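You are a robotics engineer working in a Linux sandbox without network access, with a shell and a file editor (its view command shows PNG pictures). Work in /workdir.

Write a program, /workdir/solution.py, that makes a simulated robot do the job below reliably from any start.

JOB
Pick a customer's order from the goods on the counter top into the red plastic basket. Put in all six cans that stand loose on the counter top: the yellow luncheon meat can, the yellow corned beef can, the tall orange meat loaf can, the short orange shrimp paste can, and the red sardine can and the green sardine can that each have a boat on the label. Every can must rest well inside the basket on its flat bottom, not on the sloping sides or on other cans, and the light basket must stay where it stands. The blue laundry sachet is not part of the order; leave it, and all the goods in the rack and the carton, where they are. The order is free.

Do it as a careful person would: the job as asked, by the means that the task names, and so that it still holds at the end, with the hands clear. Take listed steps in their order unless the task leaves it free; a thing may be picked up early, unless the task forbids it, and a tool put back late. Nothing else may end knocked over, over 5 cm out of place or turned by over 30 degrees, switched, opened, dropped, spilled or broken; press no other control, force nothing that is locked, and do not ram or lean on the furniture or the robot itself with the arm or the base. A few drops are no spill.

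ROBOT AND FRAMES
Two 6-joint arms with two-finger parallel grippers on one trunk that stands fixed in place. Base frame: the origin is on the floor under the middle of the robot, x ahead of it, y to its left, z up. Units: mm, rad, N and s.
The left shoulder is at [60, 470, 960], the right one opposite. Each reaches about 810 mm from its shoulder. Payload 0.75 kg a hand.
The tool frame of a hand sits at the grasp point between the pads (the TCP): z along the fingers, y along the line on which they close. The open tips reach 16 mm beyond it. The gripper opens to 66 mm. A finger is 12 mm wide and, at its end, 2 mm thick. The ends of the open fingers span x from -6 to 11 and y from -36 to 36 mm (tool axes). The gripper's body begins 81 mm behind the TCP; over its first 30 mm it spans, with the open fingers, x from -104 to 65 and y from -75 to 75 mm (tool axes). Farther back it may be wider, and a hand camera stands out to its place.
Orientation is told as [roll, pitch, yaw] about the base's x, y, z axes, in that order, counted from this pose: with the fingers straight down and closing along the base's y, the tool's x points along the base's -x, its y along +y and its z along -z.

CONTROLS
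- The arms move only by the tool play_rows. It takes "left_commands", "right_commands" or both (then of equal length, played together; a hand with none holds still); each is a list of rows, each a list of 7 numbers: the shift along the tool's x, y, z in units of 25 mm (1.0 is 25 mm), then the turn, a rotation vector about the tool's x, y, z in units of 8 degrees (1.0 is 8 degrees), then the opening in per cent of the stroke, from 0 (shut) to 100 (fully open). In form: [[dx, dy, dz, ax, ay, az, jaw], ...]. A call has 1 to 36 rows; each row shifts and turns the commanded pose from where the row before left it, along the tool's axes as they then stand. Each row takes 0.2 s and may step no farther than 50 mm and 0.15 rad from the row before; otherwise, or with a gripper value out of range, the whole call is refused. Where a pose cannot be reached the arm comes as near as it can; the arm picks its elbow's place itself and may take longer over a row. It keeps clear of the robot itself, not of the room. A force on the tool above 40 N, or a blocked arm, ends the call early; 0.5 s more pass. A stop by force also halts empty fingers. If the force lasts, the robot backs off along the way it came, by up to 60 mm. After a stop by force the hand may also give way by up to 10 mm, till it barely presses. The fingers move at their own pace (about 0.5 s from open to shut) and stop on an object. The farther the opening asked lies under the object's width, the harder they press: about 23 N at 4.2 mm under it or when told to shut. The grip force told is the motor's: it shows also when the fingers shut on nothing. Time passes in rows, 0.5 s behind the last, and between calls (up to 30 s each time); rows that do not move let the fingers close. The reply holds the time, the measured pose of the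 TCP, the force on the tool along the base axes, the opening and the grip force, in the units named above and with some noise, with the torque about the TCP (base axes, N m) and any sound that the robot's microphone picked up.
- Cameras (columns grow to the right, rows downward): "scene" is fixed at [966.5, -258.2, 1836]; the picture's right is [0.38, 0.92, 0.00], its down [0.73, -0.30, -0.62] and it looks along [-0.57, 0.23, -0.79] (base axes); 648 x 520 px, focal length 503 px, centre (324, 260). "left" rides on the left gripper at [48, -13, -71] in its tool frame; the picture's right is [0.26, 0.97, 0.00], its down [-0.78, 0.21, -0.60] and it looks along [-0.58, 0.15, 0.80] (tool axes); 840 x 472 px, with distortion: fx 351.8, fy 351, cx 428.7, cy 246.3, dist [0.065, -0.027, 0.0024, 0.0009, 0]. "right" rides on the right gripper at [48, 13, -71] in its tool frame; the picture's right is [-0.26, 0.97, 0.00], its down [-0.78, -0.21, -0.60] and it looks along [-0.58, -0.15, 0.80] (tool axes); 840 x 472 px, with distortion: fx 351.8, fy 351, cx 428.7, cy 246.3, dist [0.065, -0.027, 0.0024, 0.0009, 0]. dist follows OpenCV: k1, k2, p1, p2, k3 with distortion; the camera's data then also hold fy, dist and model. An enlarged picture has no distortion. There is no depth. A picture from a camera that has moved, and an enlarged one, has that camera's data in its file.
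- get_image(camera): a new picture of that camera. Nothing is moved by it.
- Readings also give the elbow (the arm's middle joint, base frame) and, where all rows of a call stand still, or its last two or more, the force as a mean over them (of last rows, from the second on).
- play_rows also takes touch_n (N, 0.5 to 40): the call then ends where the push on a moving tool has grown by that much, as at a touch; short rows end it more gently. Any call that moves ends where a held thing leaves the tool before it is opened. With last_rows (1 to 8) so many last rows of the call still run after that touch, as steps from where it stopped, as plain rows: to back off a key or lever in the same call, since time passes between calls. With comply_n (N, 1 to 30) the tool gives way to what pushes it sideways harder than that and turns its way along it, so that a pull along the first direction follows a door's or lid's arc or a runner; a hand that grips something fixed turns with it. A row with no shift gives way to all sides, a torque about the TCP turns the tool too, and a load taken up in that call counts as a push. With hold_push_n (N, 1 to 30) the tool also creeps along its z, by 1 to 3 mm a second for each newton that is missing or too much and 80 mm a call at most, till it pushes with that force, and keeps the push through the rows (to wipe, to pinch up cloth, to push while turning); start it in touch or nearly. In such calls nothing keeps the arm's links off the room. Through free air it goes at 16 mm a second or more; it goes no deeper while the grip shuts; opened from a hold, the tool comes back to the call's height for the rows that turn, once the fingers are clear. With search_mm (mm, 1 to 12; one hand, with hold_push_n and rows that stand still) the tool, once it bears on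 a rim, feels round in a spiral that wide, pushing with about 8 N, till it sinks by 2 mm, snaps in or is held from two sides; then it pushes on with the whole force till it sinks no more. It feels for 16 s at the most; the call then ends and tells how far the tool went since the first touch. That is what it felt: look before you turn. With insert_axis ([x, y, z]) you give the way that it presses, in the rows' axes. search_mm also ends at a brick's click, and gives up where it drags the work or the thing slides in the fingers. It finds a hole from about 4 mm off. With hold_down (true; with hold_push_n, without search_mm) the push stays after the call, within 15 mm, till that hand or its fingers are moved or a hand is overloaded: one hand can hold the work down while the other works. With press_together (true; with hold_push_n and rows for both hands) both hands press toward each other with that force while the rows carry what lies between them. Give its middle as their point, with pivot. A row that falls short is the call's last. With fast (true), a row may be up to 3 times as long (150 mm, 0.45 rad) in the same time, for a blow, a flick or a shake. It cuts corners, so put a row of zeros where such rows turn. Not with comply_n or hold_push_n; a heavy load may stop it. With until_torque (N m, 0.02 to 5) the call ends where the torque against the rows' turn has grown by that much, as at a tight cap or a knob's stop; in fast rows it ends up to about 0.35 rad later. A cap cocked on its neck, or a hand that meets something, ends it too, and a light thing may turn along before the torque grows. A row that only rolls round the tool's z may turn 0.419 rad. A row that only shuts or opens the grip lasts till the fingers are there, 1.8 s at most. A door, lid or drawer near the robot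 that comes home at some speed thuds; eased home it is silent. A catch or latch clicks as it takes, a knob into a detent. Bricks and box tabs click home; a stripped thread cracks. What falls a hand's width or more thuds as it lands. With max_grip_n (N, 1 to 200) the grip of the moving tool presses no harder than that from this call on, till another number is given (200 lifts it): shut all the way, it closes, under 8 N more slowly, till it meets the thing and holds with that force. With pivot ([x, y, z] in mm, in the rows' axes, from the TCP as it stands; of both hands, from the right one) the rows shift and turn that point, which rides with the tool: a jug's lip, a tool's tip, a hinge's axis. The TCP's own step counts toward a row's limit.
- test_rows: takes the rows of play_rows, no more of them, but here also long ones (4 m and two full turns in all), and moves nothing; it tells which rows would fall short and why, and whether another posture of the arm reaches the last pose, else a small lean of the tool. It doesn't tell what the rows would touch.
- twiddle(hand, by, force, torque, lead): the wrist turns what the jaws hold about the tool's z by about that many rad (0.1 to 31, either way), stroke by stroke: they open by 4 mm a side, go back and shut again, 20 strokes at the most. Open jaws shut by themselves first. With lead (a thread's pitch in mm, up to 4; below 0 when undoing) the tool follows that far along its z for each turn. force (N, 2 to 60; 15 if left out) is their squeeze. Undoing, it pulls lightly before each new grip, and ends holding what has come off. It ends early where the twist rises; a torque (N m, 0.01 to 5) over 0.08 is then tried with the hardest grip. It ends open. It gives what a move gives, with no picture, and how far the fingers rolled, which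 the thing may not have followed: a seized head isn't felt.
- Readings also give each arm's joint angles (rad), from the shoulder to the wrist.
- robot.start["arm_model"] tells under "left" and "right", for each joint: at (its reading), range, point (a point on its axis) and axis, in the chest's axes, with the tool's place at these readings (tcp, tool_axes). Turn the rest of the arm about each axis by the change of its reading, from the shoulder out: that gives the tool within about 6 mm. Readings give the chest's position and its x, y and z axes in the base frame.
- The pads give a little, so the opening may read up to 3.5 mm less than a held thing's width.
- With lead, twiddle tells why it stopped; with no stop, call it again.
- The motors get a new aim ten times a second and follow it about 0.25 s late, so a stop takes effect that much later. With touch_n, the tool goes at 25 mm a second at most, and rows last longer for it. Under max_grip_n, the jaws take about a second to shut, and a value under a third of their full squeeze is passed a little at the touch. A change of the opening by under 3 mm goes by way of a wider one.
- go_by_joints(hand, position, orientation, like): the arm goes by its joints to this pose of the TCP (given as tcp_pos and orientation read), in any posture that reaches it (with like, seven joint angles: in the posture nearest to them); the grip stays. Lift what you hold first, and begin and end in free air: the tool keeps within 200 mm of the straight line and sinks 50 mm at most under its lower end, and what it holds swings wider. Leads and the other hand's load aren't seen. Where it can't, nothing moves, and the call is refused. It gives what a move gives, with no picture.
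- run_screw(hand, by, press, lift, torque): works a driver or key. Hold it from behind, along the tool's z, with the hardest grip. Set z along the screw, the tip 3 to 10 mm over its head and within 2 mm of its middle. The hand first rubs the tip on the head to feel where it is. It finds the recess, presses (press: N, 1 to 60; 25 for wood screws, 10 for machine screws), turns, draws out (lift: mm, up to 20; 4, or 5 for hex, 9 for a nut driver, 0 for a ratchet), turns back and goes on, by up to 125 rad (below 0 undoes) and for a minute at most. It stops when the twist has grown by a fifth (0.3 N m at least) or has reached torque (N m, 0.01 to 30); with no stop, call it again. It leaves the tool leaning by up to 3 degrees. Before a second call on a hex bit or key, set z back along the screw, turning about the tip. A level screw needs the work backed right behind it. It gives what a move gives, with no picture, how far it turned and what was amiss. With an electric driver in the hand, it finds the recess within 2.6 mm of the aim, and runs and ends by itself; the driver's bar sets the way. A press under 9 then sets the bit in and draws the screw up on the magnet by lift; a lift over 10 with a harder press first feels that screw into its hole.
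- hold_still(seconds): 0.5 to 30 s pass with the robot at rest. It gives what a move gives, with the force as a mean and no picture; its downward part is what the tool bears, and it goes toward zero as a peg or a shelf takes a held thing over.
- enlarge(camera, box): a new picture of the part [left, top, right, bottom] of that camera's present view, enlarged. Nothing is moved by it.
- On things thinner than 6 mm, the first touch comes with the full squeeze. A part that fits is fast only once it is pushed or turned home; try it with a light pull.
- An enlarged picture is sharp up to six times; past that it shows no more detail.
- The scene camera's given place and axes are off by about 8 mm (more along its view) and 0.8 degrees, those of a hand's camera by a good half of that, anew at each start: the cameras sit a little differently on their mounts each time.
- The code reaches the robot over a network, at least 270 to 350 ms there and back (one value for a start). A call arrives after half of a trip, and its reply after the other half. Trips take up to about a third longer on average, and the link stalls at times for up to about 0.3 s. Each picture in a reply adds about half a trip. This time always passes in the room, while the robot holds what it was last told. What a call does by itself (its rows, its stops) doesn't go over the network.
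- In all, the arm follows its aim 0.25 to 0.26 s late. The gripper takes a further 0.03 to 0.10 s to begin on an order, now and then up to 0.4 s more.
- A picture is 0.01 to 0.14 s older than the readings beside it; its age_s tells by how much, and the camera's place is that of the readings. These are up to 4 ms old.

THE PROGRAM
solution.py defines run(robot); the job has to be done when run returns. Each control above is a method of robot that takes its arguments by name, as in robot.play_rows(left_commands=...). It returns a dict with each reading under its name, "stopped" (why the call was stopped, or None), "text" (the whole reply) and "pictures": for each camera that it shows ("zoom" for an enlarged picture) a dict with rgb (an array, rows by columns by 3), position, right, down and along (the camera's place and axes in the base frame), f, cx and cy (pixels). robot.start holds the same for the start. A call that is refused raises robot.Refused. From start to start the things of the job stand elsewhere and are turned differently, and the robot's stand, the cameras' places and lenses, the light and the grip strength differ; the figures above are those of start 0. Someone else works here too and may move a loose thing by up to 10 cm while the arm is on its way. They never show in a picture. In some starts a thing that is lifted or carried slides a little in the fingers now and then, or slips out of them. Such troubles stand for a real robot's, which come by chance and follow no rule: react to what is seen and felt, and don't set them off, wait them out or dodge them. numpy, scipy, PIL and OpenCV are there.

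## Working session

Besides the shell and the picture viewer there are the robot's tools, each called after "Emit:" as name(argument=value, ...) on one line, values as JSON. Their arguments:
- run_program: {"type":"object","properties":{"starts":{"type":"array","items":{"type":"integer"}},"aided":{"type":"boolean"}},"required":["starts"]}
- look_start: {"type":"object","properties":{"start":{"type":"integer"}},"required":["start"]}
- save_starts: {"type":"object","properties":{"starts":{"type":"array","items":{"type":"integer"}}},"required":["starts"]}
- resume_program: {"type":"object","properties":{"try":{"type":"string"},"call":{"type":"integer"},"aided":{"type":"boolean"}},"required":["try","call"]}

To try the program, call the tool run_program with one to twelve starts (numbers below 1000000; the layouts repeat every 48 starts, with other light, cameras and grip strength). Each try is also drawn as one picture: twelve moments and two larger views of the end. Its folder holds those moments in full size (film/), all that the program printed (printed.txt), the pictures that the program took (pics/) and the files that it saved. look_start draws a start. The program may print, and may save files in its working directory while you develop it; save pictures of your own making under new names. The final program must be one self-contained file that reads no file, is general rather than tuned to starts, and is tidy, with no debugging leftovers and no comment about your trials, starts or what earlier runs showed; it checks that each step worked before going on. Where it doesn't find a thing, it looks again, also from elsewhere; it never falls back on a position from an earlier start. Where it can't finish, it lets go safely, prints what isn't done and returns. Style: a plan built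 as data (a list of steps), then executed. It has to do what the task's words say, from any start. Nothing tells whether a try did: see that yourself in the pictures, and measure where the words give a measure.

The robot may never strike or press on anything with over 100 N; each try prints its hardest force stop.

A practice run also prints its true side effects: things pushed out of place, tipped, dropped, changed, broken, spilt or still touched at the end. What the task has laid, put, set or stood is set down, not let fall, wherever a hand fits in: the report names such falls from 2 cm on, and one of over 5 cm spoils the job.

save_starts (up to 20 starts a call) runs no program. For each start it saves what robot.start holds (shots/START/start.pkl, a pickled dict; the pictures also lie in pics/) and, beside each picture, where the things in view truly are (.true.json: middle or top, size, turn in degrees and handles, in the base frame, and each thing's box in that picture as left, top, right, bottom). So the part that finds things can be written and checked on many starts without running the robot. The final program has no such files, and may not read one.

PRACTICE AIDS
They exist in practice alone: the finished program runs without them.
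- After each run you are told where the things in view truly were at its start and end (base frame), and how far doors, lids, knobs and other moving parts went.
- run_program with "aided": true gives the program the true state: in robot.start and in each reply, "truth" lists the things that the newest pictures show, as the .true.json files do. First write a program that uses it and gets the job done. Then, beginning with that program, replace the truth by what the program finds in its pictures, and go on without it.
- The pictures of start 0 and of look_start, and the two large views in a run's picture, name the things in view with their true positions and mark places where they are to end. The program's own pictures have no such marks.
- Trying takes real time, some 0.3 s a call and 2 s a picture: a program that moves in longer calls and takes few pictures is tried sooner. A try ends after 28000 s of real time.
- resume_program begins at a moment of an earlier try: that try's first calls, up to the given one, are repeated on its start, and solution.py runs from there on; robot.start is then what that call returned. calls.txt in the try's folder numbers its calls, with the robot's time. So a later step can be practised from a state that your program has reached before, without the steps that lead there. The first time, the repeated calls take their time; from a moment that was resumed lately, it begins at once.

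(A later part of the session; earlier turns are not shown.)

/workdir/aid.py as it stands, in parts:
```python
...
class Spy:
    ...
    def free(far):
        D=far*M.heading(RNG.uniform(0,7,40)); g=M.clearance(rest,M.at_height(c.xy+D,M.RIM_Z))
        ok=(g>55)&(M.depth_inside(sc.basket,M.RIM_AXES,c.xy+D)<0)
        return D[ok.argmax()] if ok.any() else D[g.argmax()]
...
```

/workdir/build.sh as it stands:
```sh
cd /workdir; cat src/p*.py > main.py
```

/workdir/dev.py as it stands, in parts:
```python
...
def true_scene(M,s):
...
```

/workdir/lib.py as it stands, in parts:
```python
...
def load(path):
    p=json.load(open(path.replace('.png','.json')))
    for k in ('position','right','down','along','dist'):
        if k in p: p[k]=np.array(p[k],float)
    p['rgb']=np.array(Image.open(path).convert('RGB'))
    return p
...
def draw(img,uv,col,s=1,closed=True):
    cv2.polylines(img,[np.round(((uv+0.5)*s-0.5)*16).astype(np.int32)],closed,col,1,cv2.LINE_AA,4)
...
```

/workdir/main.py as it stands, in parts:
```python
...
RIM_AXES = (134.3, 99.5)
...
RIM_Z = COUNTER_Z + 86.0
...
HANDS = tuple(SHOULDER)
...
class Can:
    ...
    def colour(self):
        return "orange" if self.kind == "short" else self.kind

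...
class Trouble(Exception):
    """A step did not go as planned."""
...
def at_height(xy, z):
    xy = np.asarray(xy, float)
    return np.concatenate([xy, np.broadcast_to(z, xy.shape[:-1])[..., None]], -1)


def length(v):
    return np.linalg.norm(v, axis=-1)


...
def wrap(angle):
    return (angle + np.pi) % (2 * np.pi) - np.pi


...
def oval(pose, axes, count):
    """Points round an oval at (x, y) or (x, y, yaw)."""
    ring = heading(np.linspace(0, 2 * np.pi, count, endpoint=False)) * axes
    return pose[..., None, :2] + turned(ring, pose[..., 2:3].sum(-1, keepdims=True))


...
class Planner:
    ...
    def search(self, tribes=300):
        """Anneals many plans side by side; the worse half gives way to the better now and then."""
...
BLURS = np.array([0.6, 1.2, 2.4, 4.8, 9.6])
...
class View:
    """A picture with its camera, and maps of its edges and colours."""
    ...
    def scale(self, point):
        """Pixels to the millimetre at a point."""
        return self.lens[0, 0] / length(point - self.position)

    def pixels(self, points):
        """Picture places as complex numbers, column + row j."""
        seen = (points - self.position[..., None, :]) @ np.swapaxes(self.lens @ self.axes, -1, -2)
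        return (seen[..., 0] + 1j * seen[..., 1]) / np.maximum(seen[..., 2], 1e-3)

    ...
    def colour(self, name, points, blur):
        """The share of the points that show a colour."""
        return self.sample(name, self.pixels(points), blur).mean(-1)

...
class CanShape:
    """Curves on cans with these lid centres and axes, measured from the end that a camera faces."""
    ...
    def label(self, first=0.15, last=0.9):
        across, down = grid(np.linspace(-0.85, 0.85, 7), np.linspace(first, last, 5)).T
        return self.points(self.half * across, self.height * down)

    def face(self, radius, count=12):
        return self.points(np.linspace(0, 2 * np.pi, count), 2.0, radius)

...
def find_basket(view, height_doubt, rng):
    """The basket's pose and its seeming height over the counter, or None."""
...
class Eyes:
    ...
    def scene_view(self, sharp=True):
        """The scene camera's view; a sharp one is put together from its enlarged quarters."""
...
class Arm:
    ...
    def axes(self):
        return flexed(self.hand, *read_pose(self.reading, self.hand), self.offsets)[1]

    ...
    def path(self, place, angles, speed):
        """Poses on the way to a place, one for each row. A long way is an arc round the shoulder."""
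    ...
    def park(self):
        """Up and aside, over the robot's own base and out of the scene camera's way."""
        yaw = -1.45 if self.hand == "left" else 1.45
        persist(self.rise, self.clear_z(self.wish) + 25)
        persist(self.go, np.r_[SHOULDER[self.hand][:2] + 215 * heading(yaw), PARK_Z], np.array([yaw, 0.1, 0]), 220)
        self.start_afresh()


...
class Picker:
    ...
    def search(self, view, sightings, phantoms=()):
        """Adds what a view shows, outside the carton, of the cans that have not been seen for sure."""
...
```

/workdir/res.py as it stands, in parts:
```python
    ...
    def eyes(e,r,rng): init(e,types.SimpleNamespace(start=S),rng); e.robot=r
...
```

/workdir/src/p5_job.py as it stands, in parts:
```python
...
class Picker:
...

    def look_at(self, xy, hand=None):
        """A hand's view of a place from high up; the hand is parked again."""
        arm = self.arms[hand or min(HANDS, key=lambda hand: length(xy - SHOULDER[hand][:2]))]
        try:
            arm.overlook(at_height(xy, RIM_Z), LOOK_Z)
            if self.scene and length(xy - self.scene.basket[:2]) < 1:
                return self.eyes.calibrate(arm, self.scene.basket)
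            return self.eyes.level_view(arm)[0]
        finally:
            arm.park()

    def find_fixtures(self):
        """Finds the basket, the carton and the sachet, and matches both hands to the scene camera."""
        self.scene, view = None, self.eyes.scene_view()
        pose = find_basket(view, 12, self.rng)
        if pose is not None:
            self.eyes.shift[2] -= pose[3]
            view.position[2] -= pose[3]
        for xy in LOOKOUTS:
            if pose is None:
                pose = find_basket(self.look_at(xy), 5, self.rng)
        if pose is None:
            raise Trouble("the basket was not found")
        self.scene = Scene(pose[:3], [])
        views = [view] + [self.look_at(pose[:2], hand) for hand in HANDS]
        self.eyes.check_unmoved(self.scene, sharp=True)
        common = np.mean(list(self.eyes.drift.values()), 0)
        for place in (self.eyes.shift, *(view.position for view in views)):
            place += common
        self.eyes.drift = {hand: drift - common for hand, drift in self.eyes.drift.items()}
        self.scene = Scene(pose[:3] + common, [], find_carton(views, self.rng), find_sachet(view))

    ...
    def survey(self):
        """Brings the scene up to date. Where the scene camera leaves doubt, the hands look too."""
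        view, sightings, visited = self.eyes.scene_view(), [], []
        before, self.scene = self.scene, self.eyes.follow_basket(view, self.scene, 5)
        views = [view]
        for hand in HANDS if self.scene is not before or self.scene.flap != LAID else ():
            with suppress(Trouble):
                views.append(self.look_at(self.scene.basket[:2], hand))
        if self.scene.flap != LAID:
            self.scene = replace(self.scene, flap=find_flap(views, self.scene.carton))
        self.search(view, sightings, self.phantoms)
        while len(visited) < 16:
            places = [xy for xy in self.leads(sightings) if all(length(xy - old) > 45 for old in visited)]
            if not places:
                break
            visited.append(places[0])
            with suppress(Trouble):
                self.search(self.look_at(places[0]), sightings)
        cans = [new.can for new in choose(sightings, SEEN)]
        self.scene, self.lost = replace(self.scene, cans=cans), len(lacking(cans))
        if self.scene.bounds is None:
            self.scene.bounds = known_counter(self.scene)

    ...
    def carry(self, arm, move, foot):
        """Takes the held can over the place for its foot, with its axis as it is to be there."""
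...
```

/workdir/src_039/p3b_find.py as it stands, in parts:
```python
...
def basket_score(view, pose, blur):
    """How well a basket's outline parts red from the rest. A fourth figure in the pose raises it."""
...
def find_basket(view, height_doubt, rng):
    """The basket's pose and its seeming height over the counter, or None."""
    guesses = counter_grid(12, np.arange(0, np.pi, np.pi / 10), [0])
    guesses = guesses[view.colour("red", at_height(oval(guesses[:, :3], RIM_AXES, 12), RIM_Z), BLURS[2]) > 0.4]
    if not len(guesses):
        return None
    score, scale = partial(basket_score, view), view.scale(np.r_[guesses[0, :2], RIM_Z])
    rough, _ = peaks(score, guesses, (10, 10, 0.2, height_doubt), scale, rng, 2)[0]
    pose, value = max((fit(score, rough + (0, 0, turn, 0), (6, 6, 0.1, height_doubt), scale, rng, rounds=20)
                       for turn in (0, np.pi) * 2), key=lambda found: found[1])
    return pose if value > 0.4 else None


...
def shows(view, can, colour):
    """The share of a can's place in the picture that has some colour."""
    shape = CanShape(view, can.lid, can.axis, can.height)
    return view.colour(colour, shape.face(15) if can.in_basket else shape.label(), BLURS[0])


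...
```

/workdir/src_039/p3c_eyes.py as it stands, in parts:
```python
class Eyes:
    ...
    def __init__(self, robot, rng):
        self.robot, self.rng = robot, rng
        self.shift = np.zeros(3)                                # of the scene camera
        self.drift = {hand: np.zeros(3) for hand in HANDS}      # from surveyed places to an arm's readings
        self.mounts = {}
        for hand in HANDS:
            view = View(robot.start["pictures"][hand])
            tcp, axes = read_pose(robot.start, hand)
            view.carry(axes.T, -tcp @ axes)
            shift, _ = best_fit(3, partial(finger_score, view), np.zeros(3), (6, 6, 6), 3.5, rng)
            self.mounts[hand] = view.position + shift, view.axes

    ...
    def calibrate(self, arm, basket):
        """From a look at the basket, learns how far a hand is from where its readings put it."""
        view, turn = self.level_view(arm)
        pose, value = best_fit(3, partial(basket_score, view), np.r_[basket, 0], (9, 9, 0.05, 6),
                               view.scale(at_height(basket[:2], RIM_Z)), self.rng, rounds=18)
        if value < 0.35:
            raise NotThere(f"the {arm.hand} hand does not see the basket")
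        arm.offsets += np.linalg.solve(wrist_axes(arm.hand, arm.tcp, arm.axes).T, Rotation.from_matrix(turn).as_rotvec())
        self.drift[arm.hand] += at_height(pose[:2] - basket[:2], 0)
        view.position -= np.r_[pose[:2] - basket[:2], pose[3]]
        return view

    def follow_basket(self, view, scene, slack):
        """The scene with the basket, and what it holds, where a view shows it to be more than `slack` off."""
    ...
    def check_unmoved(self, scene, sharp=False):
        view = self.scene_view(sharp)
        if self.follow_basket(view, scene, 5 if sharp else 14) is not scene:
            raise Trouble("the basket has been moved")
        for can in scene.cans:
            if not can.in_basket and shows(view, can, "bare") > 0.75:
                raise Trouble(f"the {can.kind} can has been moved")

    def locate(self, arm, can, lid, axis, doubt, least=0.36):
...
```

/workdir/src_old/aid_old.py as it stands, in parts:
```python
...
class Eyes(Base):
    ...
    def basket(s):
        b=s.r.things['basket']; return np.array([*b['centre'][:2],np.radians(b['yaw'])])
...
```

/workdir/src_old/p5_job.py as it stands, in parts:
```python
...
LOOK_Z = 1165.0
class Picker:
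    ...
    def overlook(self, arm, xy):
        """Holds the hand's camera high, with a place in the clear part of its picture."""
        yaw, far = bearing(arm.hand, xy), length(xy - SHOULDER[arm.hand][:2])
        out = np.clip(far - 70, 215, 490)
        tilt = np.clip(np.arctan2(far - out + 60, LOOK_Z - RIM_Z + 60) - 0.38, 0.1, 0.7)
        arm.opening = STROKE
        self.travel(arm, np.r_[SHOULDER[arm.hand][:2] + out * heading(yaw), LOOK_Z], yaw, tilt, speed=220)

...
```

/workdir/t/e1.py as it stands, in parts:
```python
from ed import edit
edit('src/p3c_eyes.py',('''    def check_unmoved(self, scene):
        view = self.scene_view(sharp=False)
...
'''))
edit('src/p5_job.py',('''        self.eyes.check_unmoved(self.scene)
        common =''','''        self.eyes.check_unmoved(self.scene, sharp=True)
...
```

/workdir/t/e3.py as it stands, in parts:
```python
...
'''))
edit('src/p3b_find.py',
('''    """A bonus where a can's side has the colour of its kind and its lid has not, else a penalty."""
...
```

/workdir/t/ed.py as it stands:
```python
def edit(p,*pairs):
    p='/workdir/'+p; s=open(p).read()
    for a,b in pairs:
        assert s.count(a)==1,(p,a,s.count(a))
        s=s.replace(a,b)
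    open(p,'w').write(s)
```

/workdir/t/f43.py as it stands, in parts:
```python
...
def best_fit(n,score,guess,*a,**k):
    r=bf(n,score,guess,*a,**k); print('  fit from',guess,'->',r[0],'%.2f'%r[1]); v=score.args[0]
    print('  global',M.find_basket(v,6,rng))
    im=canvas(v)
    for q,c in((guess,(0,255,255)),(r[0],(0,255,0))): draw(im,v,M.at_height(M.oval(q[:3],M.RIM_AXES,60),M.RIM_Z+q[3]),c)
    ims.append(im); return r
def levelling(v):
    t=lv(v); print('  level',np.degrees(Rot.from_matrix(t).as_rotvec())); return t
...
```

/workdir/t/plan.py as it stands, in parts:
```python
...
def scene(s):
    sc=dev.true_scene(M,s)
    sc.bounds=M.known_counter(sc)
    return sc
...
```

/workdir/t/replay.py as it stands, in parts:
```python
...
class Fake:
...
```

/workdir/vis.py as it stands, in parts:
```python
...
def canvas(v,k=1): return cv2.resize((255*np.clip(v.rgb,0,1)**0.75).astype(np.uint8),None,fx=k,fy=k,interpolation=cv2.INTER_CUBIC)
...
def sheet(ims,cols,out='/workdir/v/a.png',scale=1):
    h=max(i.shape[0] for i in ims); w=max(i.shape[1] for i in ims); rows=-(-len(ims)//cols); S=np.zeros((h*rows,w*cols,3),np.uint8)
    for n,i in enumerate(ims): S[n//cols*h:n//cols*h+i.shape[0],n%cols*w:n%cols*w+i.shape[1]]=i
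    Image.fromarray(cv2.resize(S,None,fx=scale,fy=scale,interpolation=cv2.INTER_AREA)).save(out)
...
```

```bash
cd /workdir; grep -H '^FIX' runs/0[23]*/notes.txt | python -c "
import sys,re
for l in sys.stdin:
    m=re.search(r'runs/(\S+)/notes.txt:FIX \d+ basket \[\s*(\S+)\s+(\S+)\s*\] (\S+) \(array\(\[\s*(\S+),\s*(\S+)\]\), (\S+)\)',l)
    if m:
        r=m.group(1); x,y,a,X,Y,A=map(float,m.groups()[1:]); print('%s(%.0f,%.0f,%.0f)'%(r[9:],x-X,y-Y,(a-A+180)%360-180),end=' ')
"; cd t; cat > f43b.py <<'E'
import sys; sys.path.insert(0,'/workdir'); sys.path.insert(0,'/workdir/t')
from replay import *
from functools import partial
R=Fake('runs/043_start170028'); p=M.Picker(R)
for a in p.arms.values(): a.park()
v=p.eyes.scene_view(); ims=[]
for yaw in (0.07,np.pi+.07):
    q,val=M.best_fit(3,partial(M.basket_score,v),np.array([464,32,yaw,0]),(6,6,.1,12),v.scale(M.MIDDLE),rng,rounds=20); print(q,np.degrees(q[2]),val)
    k=3; im=canvas(v,k); draw(im,v,M.at_height(M.oval(q[:3],M.RIM_AXES,60),M.RIM_Z+q[3]),(0,255,0),k); c=v.pixels(np.array([[464,32,980.]]))[0]*k
    ims.append(im[int(c.imag)-500:int(c.imag)+500,int(c.real)-500:int(c.real)+500])
red=cv2.resize(np.uint8(v.maps['red',0]/4000*255),None,fx=3,fy=3); ims.append(np.dstack([red]*3)[int(c.imag)-500:int(c.imag)+500,int(c.real)-500:int(c.real)+500])
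for i in range(6): print(M.find_basket(v,12,rng))
sheet(ims,3,scale=.6)
E
python f43b.py
```

```text
15(-1,-2,-1) 34(4,0,-2) 50(-0,-0,0) 53(-1,-2,0) 54(1,-0,-1) 56(-3,-2,1) 57(-0,-1,-180) 68(2,1,1) 15(-1,-2,-1) 16(-0,7,2) 17(-4,1,1) 18(2,-3,-1) 19(-5,2,-1) 21(0,-0,-2) 22(-3,1,3) 23(-1,2,-2) 17(-4,1,1) 19(-5,1,-1) 24(-2,-3,1) 25(0,-1,-2) 26(0,-2,0) 27(-2,-2,0) 28(1,-4,-2) 31(-2,-2,0) 28(1,-4,-2) 29(1,-0,1) 30(-1,-5,0) 32(-0,2,2) 33(-2,-4,-2) 35(2,4,-2) 28(1,-4,-2) 32(-0,3,2) 50(-0,0,0) 55(-0,-4,3) 57(0,-1,-180) 49(3,-7,-1) 51(4,3,-1) 53(6,4,0) 55(-2,5,3) 58(2,2,-2) 62(1,-8,-2) 74(10,6,0) 48(4,1,2) 52(-0,-4,0) 53(6,2,0) 54(-3,-5,-1) 56(-2,-6,1) 60(5,-0,-1) 63(5,-4,2) 123465(-6,-2,1) 250045(2,-3,1) 31028(-3,4,0) 480002(0,-1,177) 654354(-3,-5,-1) 777755(-1,-1,2) 90016(4,10,1) 999957(8,8,-2) 14425(2,5,178) 19227(6,4,-1) 24029(10,-5,0) 4822(-1,2,1) 9623(5,-3,2) 43(-5,4,-2) 45(6,-2,178) 47(-2,-3,0) 7(-2,1,0) 111(6,-3,1) 82(-1,8,-2) 93(4,-3,-4) 95(-2,-1,-1) 99(4,2,-2) 93(2,-4,-4) 103(-2,5,2) 85(2,3,0) [464.6  31.7   0.  -11. ] 1.9318024732042303 0.6898361444473267
[462.9  33.6   3.2 -16.7] 183.72394578928305 0.659458339214325
[464.5  31.8   0.  -11.3]
[464.6  31.8   0.  -11.3]
[464.5  31.8   0.  -11.3]
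[464.5  31.8   0.  -11.3]
[464.5  31.8   0.  -11.3]
[464.6  31.8   0.  -11.2]
```

View /workdir/v/a.png

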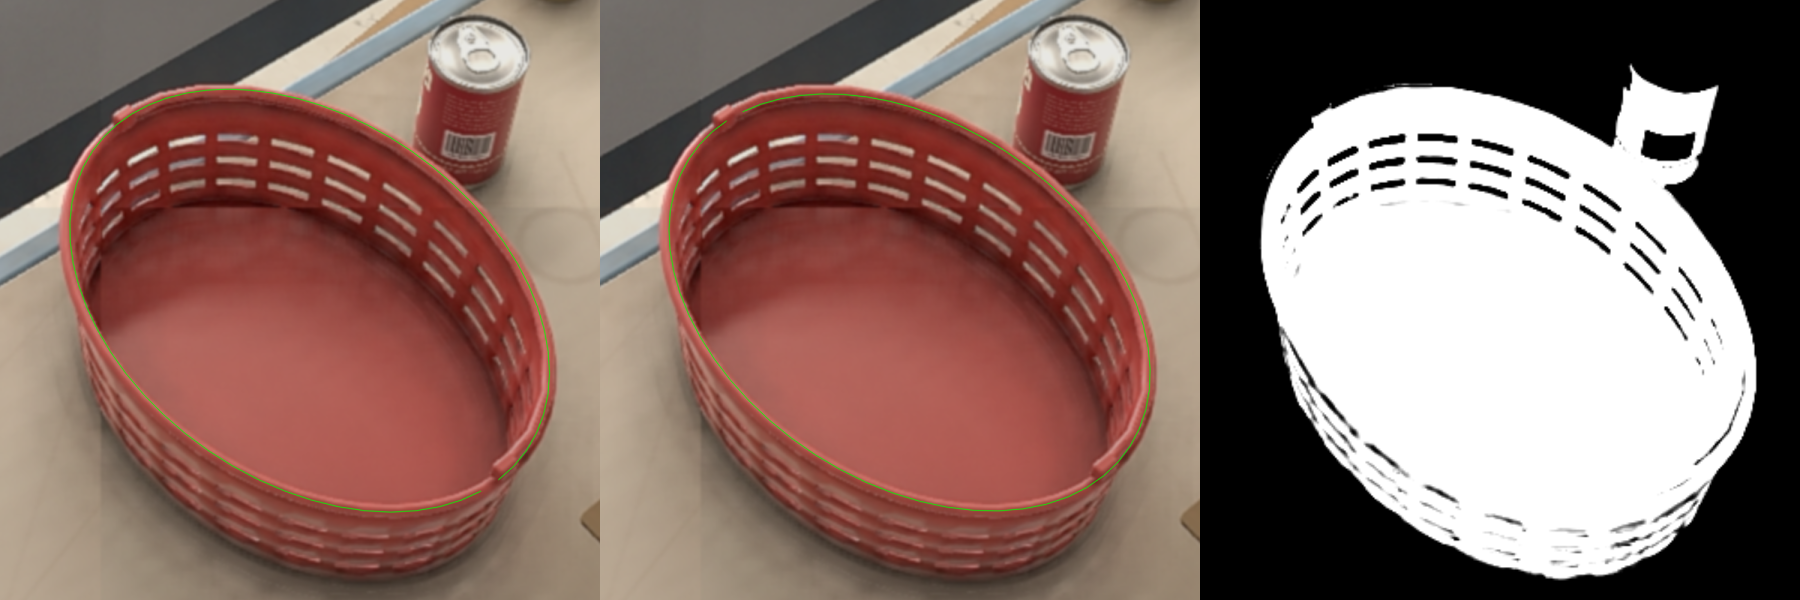

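```bash
cd /workdir/t; python - <<'E'
from ed import edit
edit('src/p3b_find.py',
('''    return pose if value > 0.4 else None
''','''    shown = view.colour("open", at_height(oval(pose[:3], RIM_AXES, 90), RIM_Z), 0)
    return pose if value > 0.4 * max(shown, 0.6) else None
'''),
('''    """The share of a can's place in the picture that has some colour."""
    shape = CanShape(view, can.lid, can.axis, can.height)
    return view.colour(colour, shape.face(15) if can.in_basket else shape.label(), BLURS[0])
''','''    """The share of a can's place in the picture that has some colour: of its end, and of its side if that is free."""
    shape = CanShape(view, can.lid, can.axis, can.height)
    return min(view.colour(colour, part, BLURS[0]) for part in (shape.face(15), shape.label())[:2 - can.in_basket])
'''))
edit('src/p3c_eyes.py',
('''        self.mounts = {}
''','''        self.alarms = []                                        # places that a thing seemed to have left
        self.mounts = {}
'''),
('''        pose, value = best_fit(3, partial(basket_score, view), np.r_[basket, 0], (9, 9, 0.05, 6),
                               view.scale(at_height(basket[:2], RIM_Z)), self.rng, rounds=18)
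        if value < 0.35:
''','''        pose = find_basket(view, 6, self.rng)
        if pose is None:
'''),
('''        view = self.scene_view(sharp)
        if self.follow_basket(view, scene, 5 if sharp else 14) is not scene:
            raise Trouble("the basket has been moved")
        for can in scene.cans:
            if not can.in_basket and shows(view, can, "bare") > 0.75:
                raise Trouble(f"the {can.kind} can has been moved")
''','''        """Raises where a thing seems to have left its place, unless it has twice been found there again."""
        view = self.scene_view(sharp)
        gone = [(f"{can.kind} can", can.xy) for can in scene.cans if not can.in_basket and shows(view, can, "bare") > 0.75]
        if self.follow_basket(view, scene, 5 if sharp else 14) is not scene:
            gone.append(("basket", scene.basket[:2]))
        for name, xy in gone:
            if sum(length(xy - old) < 12 for old in self.alarms) < 2:
                self.alarms.append(xy)
                raise Trouble(f"the {name} seems to have been moved")
'''))
edit('src/p5_job.py',
('''    def look_at(self, xy, hand=None):
''','''    def look_at(self, xy, hand=None, z=LOOK_Z):
'''),
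('''            arm.overlook(at_height(xy, RIM_Z), LOOK_Z)
''','''            arm.overlook(at_height(xy, RIM_Z), z)
'''),
('''    def find_fixtures(self):
''','''    def look_at_basket(self, hand):
        """A hand's view of the basket, from higher up if need be."""
        with suppress(Trouble):
            return self.look_at(self.scene.basket[:2], hand)
        return self.look_at(self.scene.basket[:2], hand, LOOK_Z + 60)

    def find_fixtures(self):
'''),
("[self.look_at(pose[:2], hand) for hand in HANDS]","[self.look_at_basket(hand) for hand in HANDS]"),
("views.append(self.look_at(self.scene.basket[:2], hand))","views.append(self.look_at_basket(hand))"))
E
cd ..; sh build.sh; cd t; cat > hb.py <<'E'
import sys,time; sys.path.insert(0,'/workdir')
from vis import *
from functools import partial
for run in sorted(glob.glob('/workdir/runs/04[01]_*'))+sorted(glob.glob('/workdir/runs/038_*')):
    b=dev.true_scene(M,int(run.split('start')[1])%48).basket
    for h in M.HANDS:
        f=[f for f in sorted(glob.glob(run+'/pics/*_%s.png'%h)) if '/000_' not in f][0]
        v=M.View(lib.load(f)); turn=v.levelling(); w=v.position-130*v.axes[2]; v.carry(turn,w-turn@w)
        pose,val=M.best_fit(3,partial(M.basket_score,v),np.r_[b,0],(9,9,.05,6),v.scale(np.r_[b[:2],1006]),rng,rounds=18)
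        t=time.time(); g=M.find_basket(v,6,rng); t=time.time()-t
        e=lambda q:np.r_[q[:2]-b[:2],np.degrees(M.wrap(q[2]-b[2])),q[3]]
        print(run[18:],h,'local',e(pose),'%.2f'%val,'global',None if g is None else (e(g),'%.2f'%M.basket_score(v,g[None],.6)[0]),'%.1fs'%t,flush=True)
E
python hb.py
```

```text
start174388 left local [-7.2 -6.  -2.1  3.1] 0.69 global (array([-7.2, -6.1, -2.1,  3. ]), '0.69') 2.0s
start174388 right local [  6.5 -13.5   0.4   6.7] 0.63 global (array([  6.4, -13.6,   0.4,   6.9]), '0.63') 2.1s
start177855 left local [-5.  -5.  -0.4  1.1] 0.60 global (array([-5. , -5. , -0.4,  1.1]), '0.60') 2.1s
start177855 right local [0.6 1.2 0.3 4.1] 0.65 global (array([0.7, 1.2, 0.2, 4.1]), '0.65') 1.7s
start383468 left local [-12.5 -14.4  -0.3   1.8] 0.65 global (array([-12.6, -14.6,  -0.2,   1.6]), '0.65') 2.1s
start383468 right local [-9.5 11.3  1.5 -5.2] 0.58 global (array([-9.5, 11.3,  1.5, -5.2]), '0.58') 1.9s
start83167 left local [-4.8  0.1  0.4  2.2] 0.56 global (array([-4.8,  0.1,  0.4,  2.2]), '0.56') 2.1s
start83167 right local [ 2.9 -5.2 -1.1  3. ] 0.63 global (array([ 2.9, -5.2, -1.1,  3. ]), '0.63') 1.7s
start874546 left local [-7.3 -3.2  0.4  7.1] 0.66 global (array([-7.3, -3.2,  0.4,  7.1]), '0.66') 2.3s
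start874546 right local [-5.7 11.   0.7  4.1] 0.72 global (array([-5.7, 11.1,  0.9,  4.1]), '0.72') 1.7s
start98321 left local [ 6.   4.7 -0.2 -1.8] 0.65 global (array([ 6. ,  4.7, -0.2, -1.8]), '0.65') 1.6s
start98321 right local [ 3.4 -6.1  0.9 -2.4] 0.55 global (array([  2.5,  -6.4, 178.5,   3.4]), '0.56') 2.0s
start156270 left local [-12.2  -5.1  -0.6  -1.7] 0.69 global (array([-12.2,  -5.1,  -0.7,  -1.7]), '0.69') 2.1s
start156270 right local [ -2.7 -10.5   0.2  10.1] 0.54 global (array([ 44.7,  36.9, -13.5, -14.2]), '0.40') 1.7s
start170028 left local [-2.9 -0.8 -1.5  9.6] 0.63 global (array([-2.9, -0.8, -1.5,  9.6]), '0.63') 2.1s
start170028 right local [14.7 -5.1 -0.6 -0.6] 0.57 global (array([14.7, -5.1, -0.5, -0.6]), '0.57') 1.8s
start29099 left local [ 2.6  4.5 -0.4 -0.1] 0.70 global (array([ 2.6,  4.5, -0.4, -0.1]), '0.70') 2.0s
start29099 right local [-3.   4.1  1.9  3.2] 0.61 global (array([-2.9,  4.2,  2.1,  3.3]), '0.61') 2.4s
start379106 left local [ 5.7 -7.9  0.6 -4.9] 0.64 global (array([ 5.7, -8. ,  0.5, -5. ]), '0.64') 2.2s
start379106 right local [ 2.2 -3.  -0.5  2.5] 0.65 global (array([ 2.3, -3. , -0.2,  2.3]), '0.65') 2.3s
start405923 left local [-1.1 -3.3 -0.8  0.4] 0.66 global (array([-1.1, -3.3, -0.8,  0.3]), '0.66') 2.3s
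start405923 right local [ 9.6  8.4 -0.8 -8.9] 0.62 global (array([ 9.6,  8.5, -0.8, -8.9]), '0.62') 2.3s
start901504 left local [ 8.5 12.9  0.1  0.1] 0.55 global (array([ 8.5, 13. ,  0. ,  0.1]), '0.55') 2.1s
start901504 right local [ 0.1  1.4  0.6 -9.4] 0.66 global (array([ 0.1,  1.4,  0.6, -9.5]), '0.66') 2.3s
start103 left local [-6.7  0.6  2.7  0.7] 0.57 global (array([  -5.3,   -0.4, -179.9,   -5.5]), '0.57') 2.4s
start103 right local [ 6.8 -1.1  0.2 -1. ] 0.61 global (array([ 6.9, -1.1,  0.2, -1.2]), '0.61') 2.4s
start85 left local [-2.4  1.   0.2  3.5] 0.67 global (array([-2.4,  1. ,  0.2,  3.5]), '0.67') 2.2s
start85 right local [  6.7 -14.8   1.    6.7] 0.61 global (array([  6.8, -14.7,   1.1,   6.7]), '0.61') 1.7s
```

Emit:
save_starts(starts=[500000,500001,500002,500003,500004,500005,500006,500007,500008,500009,500010,500011,500012,500013,500014,500015,500016,500017,500018,500019])

```text
shots/500000: start.pkl, pics/000_scene.true.json, pics/000_right.true.json, pics/000_left.true.json
shots/500001: start.pkl, pics/000_scene.true.json, pics/000_right.true.json, pics/000_left.true.json
shots/500002: start.pkl, pics/000_scene.true.json, pics/000_right.true.json, pics/000_left.true.json
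shots/500003: start.pkl, pics/000_scene.true.json, pics/000_right.true.json, pics/000_left.true.json
shots/500004: start.pkl, pics/000_scene.true.json, pics/000_right.true.json, pics/000_left.true.json
shots/500005: start.pkl, pics/000_scene.true.json, pics/000_right.true.json, pics/000_left.true.json
shots/500006: start.pkl, pics/000_scene.true.json, pics/000_right.true.json, pics/000_left.true.json
shots/500007: start.pkl, pics/000_scene.true.json, pics/000_right.true.json, pics/000_left.true.json
shots/500008: start.pkl, pics/000_scene.true.json, pics/000_right.true.json, pics/000_left.true.json
shots/500009: start.pkl, pics/000_scene.true.json, pics/000_right.true.json, pics/000_left.true.json
shots/500010: start.pkl, pics/000_scene.true.json, pics/000_right.true.json, pics/000_left.true.json
shots/500011: start.pkl, pics/000_scene.true.json, pics/000_right.true.json, pics/000_left.true.json
shots/500012: start.pkl, pics/000_scene.true.json, pics/000_right.true.json, pics/000_left.true.json
shots/500013: start.pkl, pics/000_scene.true.json, pics/000_right.true.json, pics/000_left.true.json
shots/500014: start.pkl, pics/000_scene.true.json, pics/000_right.true.json, pics/000_left.true.json
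shots/500015: start.pkl, pics/000_scene.true.json, pics/000_right.true.json, pics/000_left.true.json
shots/500016: start.pkl, pics/000_scene.true.json, pics/000_right.true.json, pics/000_left.true.json
shots/500017: start.pkl, pics/000_scene.true.json, pics/000_right.true.json, pics/000_left.true.json
shots/500018: start.pkl, pics/000_scene.true.json, pics/000_right.true.json, pics/000_left.true.json
shots/500019: start.pkl, pics/000_scene.true.json, pics/000_right.true.json, pics/000_left.true.json
```

```bash
cd /workdir; ls; wc -l src/*.py; cat build.sh; cat use.sh; cat solution.py; cat aid.py
```

```text
__pycache__
aid.py
build.sh
dev.py
exp1.py
exp2.py
exp3.py
kin.py
lib.py
main.py
main_031.py
main_039.py
mont.py
mot.py
pics
res.pkl
res.py
runs
shots
showlog.py
solution.py
src
src_021
src_025
src_027
src_029
src_031
src_034
src_035
src_039
src_old
stage.py
start0
t
t1.py
t2.py
t3.py
t4.py
tplan.py
use.sh
v
vis.py
  196 src/p0_head.py
  227 src/p1_geom.py
  220 src/p2a_plan.py
  151 src/p2b_awkward.py
  228 src/p3a_view.py
  259 src/p3b_find.py
  117 src/p3c_eyes.py
  197 src/p4_arm.py
  293 src/p5_job.py
 1888 total
cd /workdir; cat src/p*.py > main.py
printf "import sys\nsys.path.insert(0,'/workdir')\nfrom $1 import run\n" > /workdir/solution.py
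import sys
sys.path.insert(0,'/workdir')
from aid import run
import sys, pickle, numpy as np, dev
sys.path.insert(0,'/workdir')
import main as M
np.set_printoptions(suppress=True,precision=1,linewidth=200)
class Spy:
    def __init__(s,robot):
        s.robot=robot; s.start=robot.start; s.Refused=robot.Refused; s.n=0; s.log=[]; s.things={}; s.notes=[]; s.locs=[]; s.sachet=None; s.absorb(robot.start); s.tag=''; s.t=0
    def absorb(s,r):
        T=r.get('truth',[]); b=[t for t in T if t['name']=='plastic basket']
        if b: s.things['basket']=b[0]
        c=dev.carton_of(T)
        for t in T:
            if 'sachet' in t['name'] and abs(t['centre'][2]-925)<8 and t['centre'][1]<250: s.sachet=t
        if c is not None: s.things['carton']=c
        for t in T:
            if t['name'].endswith(' can') and 'fish' not in t['name']:
                n=t['name']
                if n.startswith('boat'):
                    if 'red' not in s.things and t['centre'][1]>s.things['basket']['centre'][1]: n='red'
                    elif 'green' not in s.things and t['centre'][1]<s.things['basket']['centre'][1]: n='green'
                    else:
                        two=[u for u in T if u['name']==t['name']]
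                        d=lambda u,k: np.linalg.norm(np.array(u['centre'])-s.things[k]['centre']) if k in s.things else 1e4
                        n=min(('red','green'),key=lambda k:d(t,k))
                        if len(two)==2:
                            o=[u for u in two if u is not t][0]
                            if d(o,n)<d(t,n): n='green' if n=='red' else 'red'
                s.things[n]=t
    def __getattr__(s,name):
        def f(**k):
            r=getattr(s.robot,name)(**k); s.n+=1; s.absorb(r); s.t=r.get('time',s.t)
            e={a:b for a,b in r.items() if a not in('pictures','text','truth')}
            s.log.append(dict(n=s.n,call=name,args=k,reply=e,things=dict(s.things),tag=s.tag,sachet=s.sachet,truth=r.get('truth') if r.get('pictures') else None,pics={c:{a:b for a,b in p.items() if a!='rgb'} for c,p in r.get('pictures',{}).items()}))
            if r.get('stopped') or any('out of reach' in k for k in r): log('   STOP',s.n,r.get('stopped'),[(k,r[k]) for k in r if 'out of reach' in k])
            snd=[l for l in r['text'].split('\n') if 'sound' in l or 'heard' in l]
            if snd: log('   SOUND',s.n,snd)
            return r
        return f
    def save(s): pickle.dump(s.log,open('log.pkl','wb')); pickle.dump(s.locs,open('locs.pkl','wb'))
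def cans(spy): return {n:t for n,t in spy.things.items() if n not in('basket','carton')}

import time, traceback
def log(*a): print(*a,file=open('notes.txt','a'))
SPY=None
def desc(c): return '%s%s%s%s'%(c.kind,np.round(c.xy).astype(int).tolist(),'P' if c.packed else 'B' if c.in_basket else '','' if c.upright else ' lying %.0f%s'%(np.degrees(c.lying),'!' if c.ends_known else '?'))
def truth_of(can,near=None):
    C=[(n,t) for n,t in cans(SPY).items() if dev.KIND.get(n,n)==can.kind]
    if not C: return None
    xy=can.xy if near is None else near
    return min(C,key=lambda nt:np.linalg.norm(np.array(nt[1]['centre'][:2])-xy))[1]
def wrap(cls,name,before=None,after=None,tag=None):
    f=getattr(cls,name)
    def g(*a,**k):
        old=SPY.tag
        if tag: SPY.tag=tag(*a,**k) if callable(tag) else tag
        if before: before(*a,**k)
        try: r=f(*a,**k)
        finally: SPY.tag=old
        if after: after(r,*a,**k)
        return r
    setattr(cls,name,g)
def install():
    _ff=M.find_flap
    M.print=lambda *a: (log('!!',SPY.n,*a),print(*a))
    def after_survey(r,p):
        out=[]
        for c in p.scene.cans:
            t=truth_of(c); out.append(desc(c)+('' if t is None else ' e%.0f'%np.linalg.norm(np.array(t['centre'][:2])-c.xy)+(' TILT%.0f'%t['tilt'] if t['tilt']>3 else '')))
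        log('SURVEY',SPY.n,'t%.0f cpu%.0f'%(SPY.t,time.process_time()),'; '.join(out),'| scores',LAST.get('choose'))
    wrap(M.Picker,'survey',after=after_survey,tag='survey')
    def after_choose(r,s,least):
        if least==M.SEEN: LAST['choose']=[round(float(n.score),2) for n in r]
    wrap(M,'choose',after=after_choose)
    def after_fix(r,p):
        b=SPY.things.get('basket'); sc=p.scene
        log('FIX',SPY.n,'basket',sc.basket[:2],'%.0f'%np.degrees(sc.basket[2]),None if b is None else (np.array(b['centre'][:2]),b['yaw']),'carton',sc.carton,SPY.things.get('carton'),'sachet',sc.sachet,'shift',p.eyes.shift,'drift',p.eyes.drift,'twist',[np.degrees(a.offsets) for a in p.arms.values()])
    wrap(M.Picker,'find_fixtures',after=after_fix,tag='fix')
    wrap(M.Picker,'look_at',before=lambda p,xy,hand=None:log('  look_at',SPY.n,xy,hand),tag='look')
    def before_move(p,m):
        LAST['move']=m; k=LAST['k']=LAST.get('k',-1)+1
        if INJECT: inject(p,m,k)
        log('MOVE',SPY.n,'t%.0f'%SPY.t,m.hand,desc(m.can),np.degrees(m.pick),'->',desc(m.goal),np.degrees(m.place),'depth',m.depth,m.shy,'slant'*m.slanting,'drawn'*m.drawn)
    wrap(M.Picker,'carry_out',before=before_move)
    def after_pin(r,view,can,lid,axis,doubt,sway,rng): LAST['pin']=(r,lid,axis); LAST.setdefault('pins',[]).append(r)
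    wrap(M,'pinpoint',after=after_pin)
    def after_loc(r,e,arm,can,lid,axis,doubt,least=0):
        t=truth_of(can); l,a=r; c=max(p[2] for p in LAST['pins']); yaw=arm.wish[0]
        log('   loc',SPY.n,'d%d clear %.2f'%(doubt,c),'moved',l-lid,'lid-tcp',np.r_[M.turned((l-arm.place)[:2],-yaw),(l-arm.place)[2]],'err',arm.place-arm.aim,'' if t is None else ('seen-true',l-a*can.height/2-t['centre']))
    def before_loc(e,arm,can,lid,axis,doubt,least=0):
        LAST['pins']=[]; SPY.locs.append(dict(n=SPY.n+1,hand=arm.hand,mount=e.mounts[arm.hand],axes=arm.axes,tcp=arm.tcp,w=arm.read('grip_width'),can=M.replace(can),lid=lid,axis=axis,doubt=doubt))
    wrap(M.Eyes,'locate',before=before_loc,after=after_loc,tag='locate')
    _loc=M.Eyes.locate
    def late(e,arm,can,lid,axis,doubt,least=0.36):
        l,a=_loc(e,arm,can,lid,axis,doubt,least)
        if doubt==11 and 'late' in LAST:
            d=LAST.pop('late'); l=l+np.r_[d,0]; log('## INJECT late',d)
        return l,a
    M.Eyes.locate=late
    def late_basket(p,arm,move,foot):
        if INJECT and LAST.get('k') in (3,9) and move.goal.in_basket and LAST.get('done')!=LAST['k']:
            LAST['done']=LAST['k']; sc=p.scene; d=RNG.uniform(20,80)*M.heading(RNG.uniform(0,7)); log('## INJECT basket belief while carrying',d)
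            sc.basket=sc.basket+np.r_[d,0]
            for o in sc.cans:
                if o.in_basket: o.xy=o.xy+d
    wrap(M.Picker,'carry',before=late_basket)
    def after_fb(r,e,view,scene,slack):
        if r is not scene: log('   basket moved',SPY.n,slack,r.basket-scene.basket,np.degrees(r.basket[2]))
    wrap(M.Eyes,'follow_basket',after=after_fb)
    def before_load(e,arm,can): LAST['point']=arm.point.copy()
    def after_load(r,e,arm,can):
        (l,a,c),l0,a0=LAST['pin']; t=truth_of(can,arm.place[:2]); d=(l-can.height*a)-(l0-can.height*a0)
        log('   load',SPY.n,'clear %.2f'%c,'foot moved',d,'axis',np.degrees(a-a0),'TAKEN' if (arm.point!=LAST['point']).any() else '','err',arm.place-arm.aim,'w',arm.read('grip_width'),'' if t is None else ('true-read',np.array(t['centre'])-M.UP*can.height/2-arm.place,'tilt',t['tilt']))
    wrap(M.Eyes,'follow_load',before=before_load,after=after_load,tag='load')
    def before_grip(arm,opening):
        if opening: log('   open',SPY.n,'place',arm.place,'err',arm.place-arm.aim,'F',arm.read('contact_force'))
    def after_grip(r,arm,opening):
        if not opening: log('   shut',SPY.n,'w',arm.read('grip_width'),'F',arm.read('contact_force'))
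    wrap(M.Arm,'grip',before=before_grip,after=after_grip)
    def after_plan(r,scene,rng): log('PLAN',SPY.n,'cpu%.0f'%time.process_time(),[(m.hand[0],m.can.kind,desc(m.goal)) if isinstance(m,M.Move) else ('fold',m.flap) for m in r])
    wrap(M,'make_plan',after=after_plan)
    def flap_truth():
        for e in SPY.log[::-1]:
            for t in e['truth'] or ():
                if t['name']=='sardine carton right flap': return 'true flap %.1f deg, pivot %s (call %d)'%(180-t['now'],t['pivot'],e['n'])
    wrap(M.Picker,'turn_flap',before=lambda p,f:log('FOLD',SPY.n,f.hand,f.flap,np.degrees(f.angles),f.way[[0,-1]].tolist() and f.way[0],f.way[-1],flap_truth()),tag='fold')
    wrap(M,'find_flap',after=lambda r,views,c:log('   flap seen %.1f'%np.degrees(r),'alone',[round(float(np.degrees(_ff([v],c))),1) for v in views],flap_truth()))
    def verdict(p):
        b=SPY.things.get('basket')
        if b:
            b=np.array([*b['centre'][:2],np.radians(b['yaw'])])
            log('END t%.0f calls %d cpu %.0f'%(SPY.t,SPY.n,time.process_time()),[(dev.KIND.get(n,n),round(float(M.depth_inside(b,M.FLOOR_AXES,np.array(t['centre'][:2])))-27,1),t['tilt'],t['foot_top_z'][0]) for n,t in cans(SPY).items()])
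    wrap(M.Picker,'report',before=verdict)
    if os.path.exists('/workdir/blind.on'):
        _search=M.Picker.search
        def blind(p,view,sightings,phantoms=()):
            _search(p,view,sightings,phantoms)
            if p.scene.flap==M.LAID: sightings[:]=[x for x in sightings if not M.under_flap(p.scene,x.can,4)]
        M.Picker.search=blind
LAST={}
import os
INJECT=os.path.exists('/workdir/inject.on')
RNG=np.random.default_rng()
def inject(p,m,k):
    sc=p.scene; c=sc.nearest(m.can); rest=sc.swapping(c)
    def free(far):
        D=far*M.heading(RNG.uniform(0,7,40)); g=M.clearance(rest,M.at_height(c.xy+D,M.RIM_Z))
        ok=(g>55)&(M.depth_inside(sc.basket,M.RIM_AXES,c.xy+D)<0)
        return D[ok.argmax()] if ok.any() else D[g.argmax()]
    if k in(0,2,6) and not c.in_basket:
        d=free({0:RNG.uniform(50,100),2:RNG.uniform(15,45),6:RNG.uniform(25,70)}[k]); xy=c.xy+d; c.xy=xy; m.can=M.replace(m.can,xy=xy); log('## INJECT can belief',d)
    if k in(4,8):
        LAST['late']=free(RNG.uniform(15,60))
    if k==5:
        d=RNG.uniform(20,80)*M.heading(RNG.uniform(0,7)); log('## INJECT basket belief',d)
        sc.basket=sc.basket+np.r_[d,0]
        for o in sc.cans:
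            if o.in_basket: o.xy=o.xy+d
        if m.goal.in_basket: m.goal=M.replace(m.goal,xy=m.goal.xy+d)
def run(robot):
    global SPY
    SPY=Spy(robot); install()
    try: M.run(SPY)
    except Exception:
        log(traceback.format_exc()); raise
    finally: SPY.save()
```

```bash
cd /workdir; cat t/hb.py; grep -n "def find_basket" -A60 src/*.py | head -150
```

```text
import sys,time; sys.path.insert(0,'/workdir')
from vis import *
from functools import partial
for run in sorted(glob.glob('/workdir/runs/04[01]_*'))+sorted(glob.glob('/workdir/runs/038_*')):
    b=dev.true_scene(M,int(run.split('start')[1])%48).basket
    for h in M.HANDS:
        f=[f for f in sorted(glob.glob(run+'/pics/*_%s.png'%h)) if '/000_' not in f][0]
        v=M.View(lib.load(f)); turn=v.levelling(); w=v.position-130*v.axes[2]; v.carry(turn,w-turn@w)
        pose,val=M.best_fit(3,partial(M.basket_score,v),np.r_[b,0],(9,9,.05,6),v.scale(np.r_[b[:2],1006]),rng,rounds=18)
        t=time.time(); g=M.find_basket(v,6,rng); t=time.time()-t
        e=lambda q:np.r_[q[:2]-b[:2],np.degrees(M.wrap(q[2]-b[2])),q[3]]
        print(run[18:],h,'local',e(pose),'%.2f'%val,'global',None if g is None else (e(g),'%.2f'%M.basket_score(v,g[None],.6)[0]),'%.1fs'%t,flush=True)
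src/p3b_find.py:67:def find_basket(view, height_doubt, rng):
src/p3b_find.py-68-    """The basket's pose and its seeming height over the counter, or None."""
src/p3b_find.py-69-    guesses = counter_grid(12, np.arange(0, np.pi, np.pi / 10), [0])
src/p3b_find.py-70-    guesses = guesses[view.colour("red", at_height(oval(guesses[:, :3], RIM_AXES, 12), RIM_Z), BLURS[2]) > 0.4]
src/p3b_find.py-71-    if not len(guesses):
src/p3b_find.py-72-        return None
src/p3b_find.py-73-    score, scale = partial(basket_score, view), view.scale(np.r_[guesses[0, :2], RIM_Z])
src/p3b_find.py-74-    rough, _ = peaks(score, guesses, (10, 10, 0.2, height_doubt), scale, rng, 2)[0]
src/p3b_find.py-75-    pose, value = max((fit(score, rough + (0, 0, turn, 0), (6, 6, 0.1, height_doubt), scale, rng, rounds=20)
src/p3b_find.py-76-                       for turn in (0, np.pi) * 2), key=lambda found: found[1])
src/p3b_find.py-77-    shown = view.colour("open", at_height(oval(pose[:3], RIM_AXES, 90), RIM_Z), 0)
src/p3b_find.py-78-    return pose if value > 0.4 * max(shown, 0.6) else None
src/p3b_find.py-79-
src/p3b_find.py-80-
src/p3b_find.py-81-def flap_score(view, corners, blur):
src/p3b_find.py-82-    """How well a flap fits the brown in a view."""
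src/p3b_find.py-83-    first, second, third = (np.roll(corners, shift, -2) for shift in (1, 0, -1))
src/p3b_find.py-84-    sides, inward = line(first, second, 15), 5 * unit(third - second)[..., None, :]
src/p3b_find.py-85-    inside, outside, middle = (view.colour("card", sides + steps * inward, blur) for steps in (1, -1, 5))
src/p3b_find.py-86-    return (view.edge(sides, blur) + inside - outside + middle / 2).mean(-1)
src/p3b_find.py-87-
src/p3b_find.py-88-
src/p3b_find.py-89-def find_carton(views, rng):
src/p3b_find.py-90-    def score(xy, blur):
src/p3b_find.py-91-        return sum(weight * flap_score(view, corners, blur)
src/p3b_find.py-92-                   for view in views for corners, weight in zip(flap_corners(xy), (1.5, 0.5, 0.5)))
src/p3b_find.py-93-
src/p3b_find.py-94-    guesses = grid(np.arange(600, 900, 8), np.arange(150, 700, 8))
src/p3b_find.py-95-    xy, value = peaks(score, guesses, (6, 6), views[0].scale(np.array([700, 300, CARTON_Z])), rng, 3)[0]
src/p3b_find.py-96-    return xy if value > 0.9 else None
src/p3b_find.py-97-
src/p3b_find.py-98-
src/p3b_find.py-99-def find_flap(views, carton):
src/p3b_find.py-100-    """The angle of the carton's right flap. Each view may have the carton a little off."""
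src/p3b_find.py-101-    angles, places = np.arange(-0.26, 2.8, 0.02), carton + grid(*[np.arange(-6, 7, 3)] * 2)
src/p3b_find.py-102-    corners = flap_corners(places[:, None], angles[:, None])[0]
src/p3b_find.py-103-    angle = angles[sum(flap_score(view, corners, BLURS[1]).max(0) for view in views).argmax()]
src/p3b_find.py-104-    return LAID if abs(angle - LAID) < 0.15 else angle
src/p3b_find.py-105-
src/p3b_find.py-106-
src/p3b_find.py-107-def find_sachet(view):
src/p3b_find.py-108-    spots = grid(np.arange(450, 800, 5), np.arange(-350, 500, 5))
src/p3b_find.py-109-    blue = view.colour("blue", at_height(oval(at_height(spots, 0), 18, 8), COUNTER_Z + 5), BLURS[2])
src/p3b_find.py-110-    return spots[blue > 0.8 * blue.max()].mean(0) if blue.max() > 0.4 else None
src/p3b_find.py-111-
src/p3b_find.py-112-
src/p3b_find.py-113-def label_score(view, can):
src/p3b_find.py-114-    """A bonus where a can's side has the colour of its kind and its lid has not, else a penalty.
src/p3b_find.py-115-
src/p3b_find.py-116-    A part of the tall orange can looks like the short one, but the colour goes on beyond it.
src/p3b_find.py-117-    """
src/p3b_find.py-118-    shape = CanShape(view, can.lid, can.axis, can.height)
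src/p3b_find.py-119-    side, lid = (view.colour(can.colour, points, BLURS[0]) for points in (shape.label(), shape.face(17)))
src/p3b_find.py-120-    beyond = view.colour("orange", shape.label(1.12, 1.4), BLURS[0]) if can.kind == "short" else 0
src/p3b_find.py-121-    return 0.5 * np.minimum(side, 0.15) + 0.4 * np.minimum(side, 0.45) - 0.4 * lid - np.minimum(beyond, 0.3) - 0.1
src/p3b_find.py-122-
src/p3b_find.py-123-
src/p3b_find.py-124-def can_score(view, can, blur):
src/p3b_find.py-125-    """How well a can's outline follows edges, as far as the carton's flap does not hide it."""
src/p3b_find.py-126-    shape = CanShape(view, can.lid, can.axis, can.height)
src/p3b_find.py-127-    hidden = shape.along_outline(partial(view.colour, "flap", blur=0))
```

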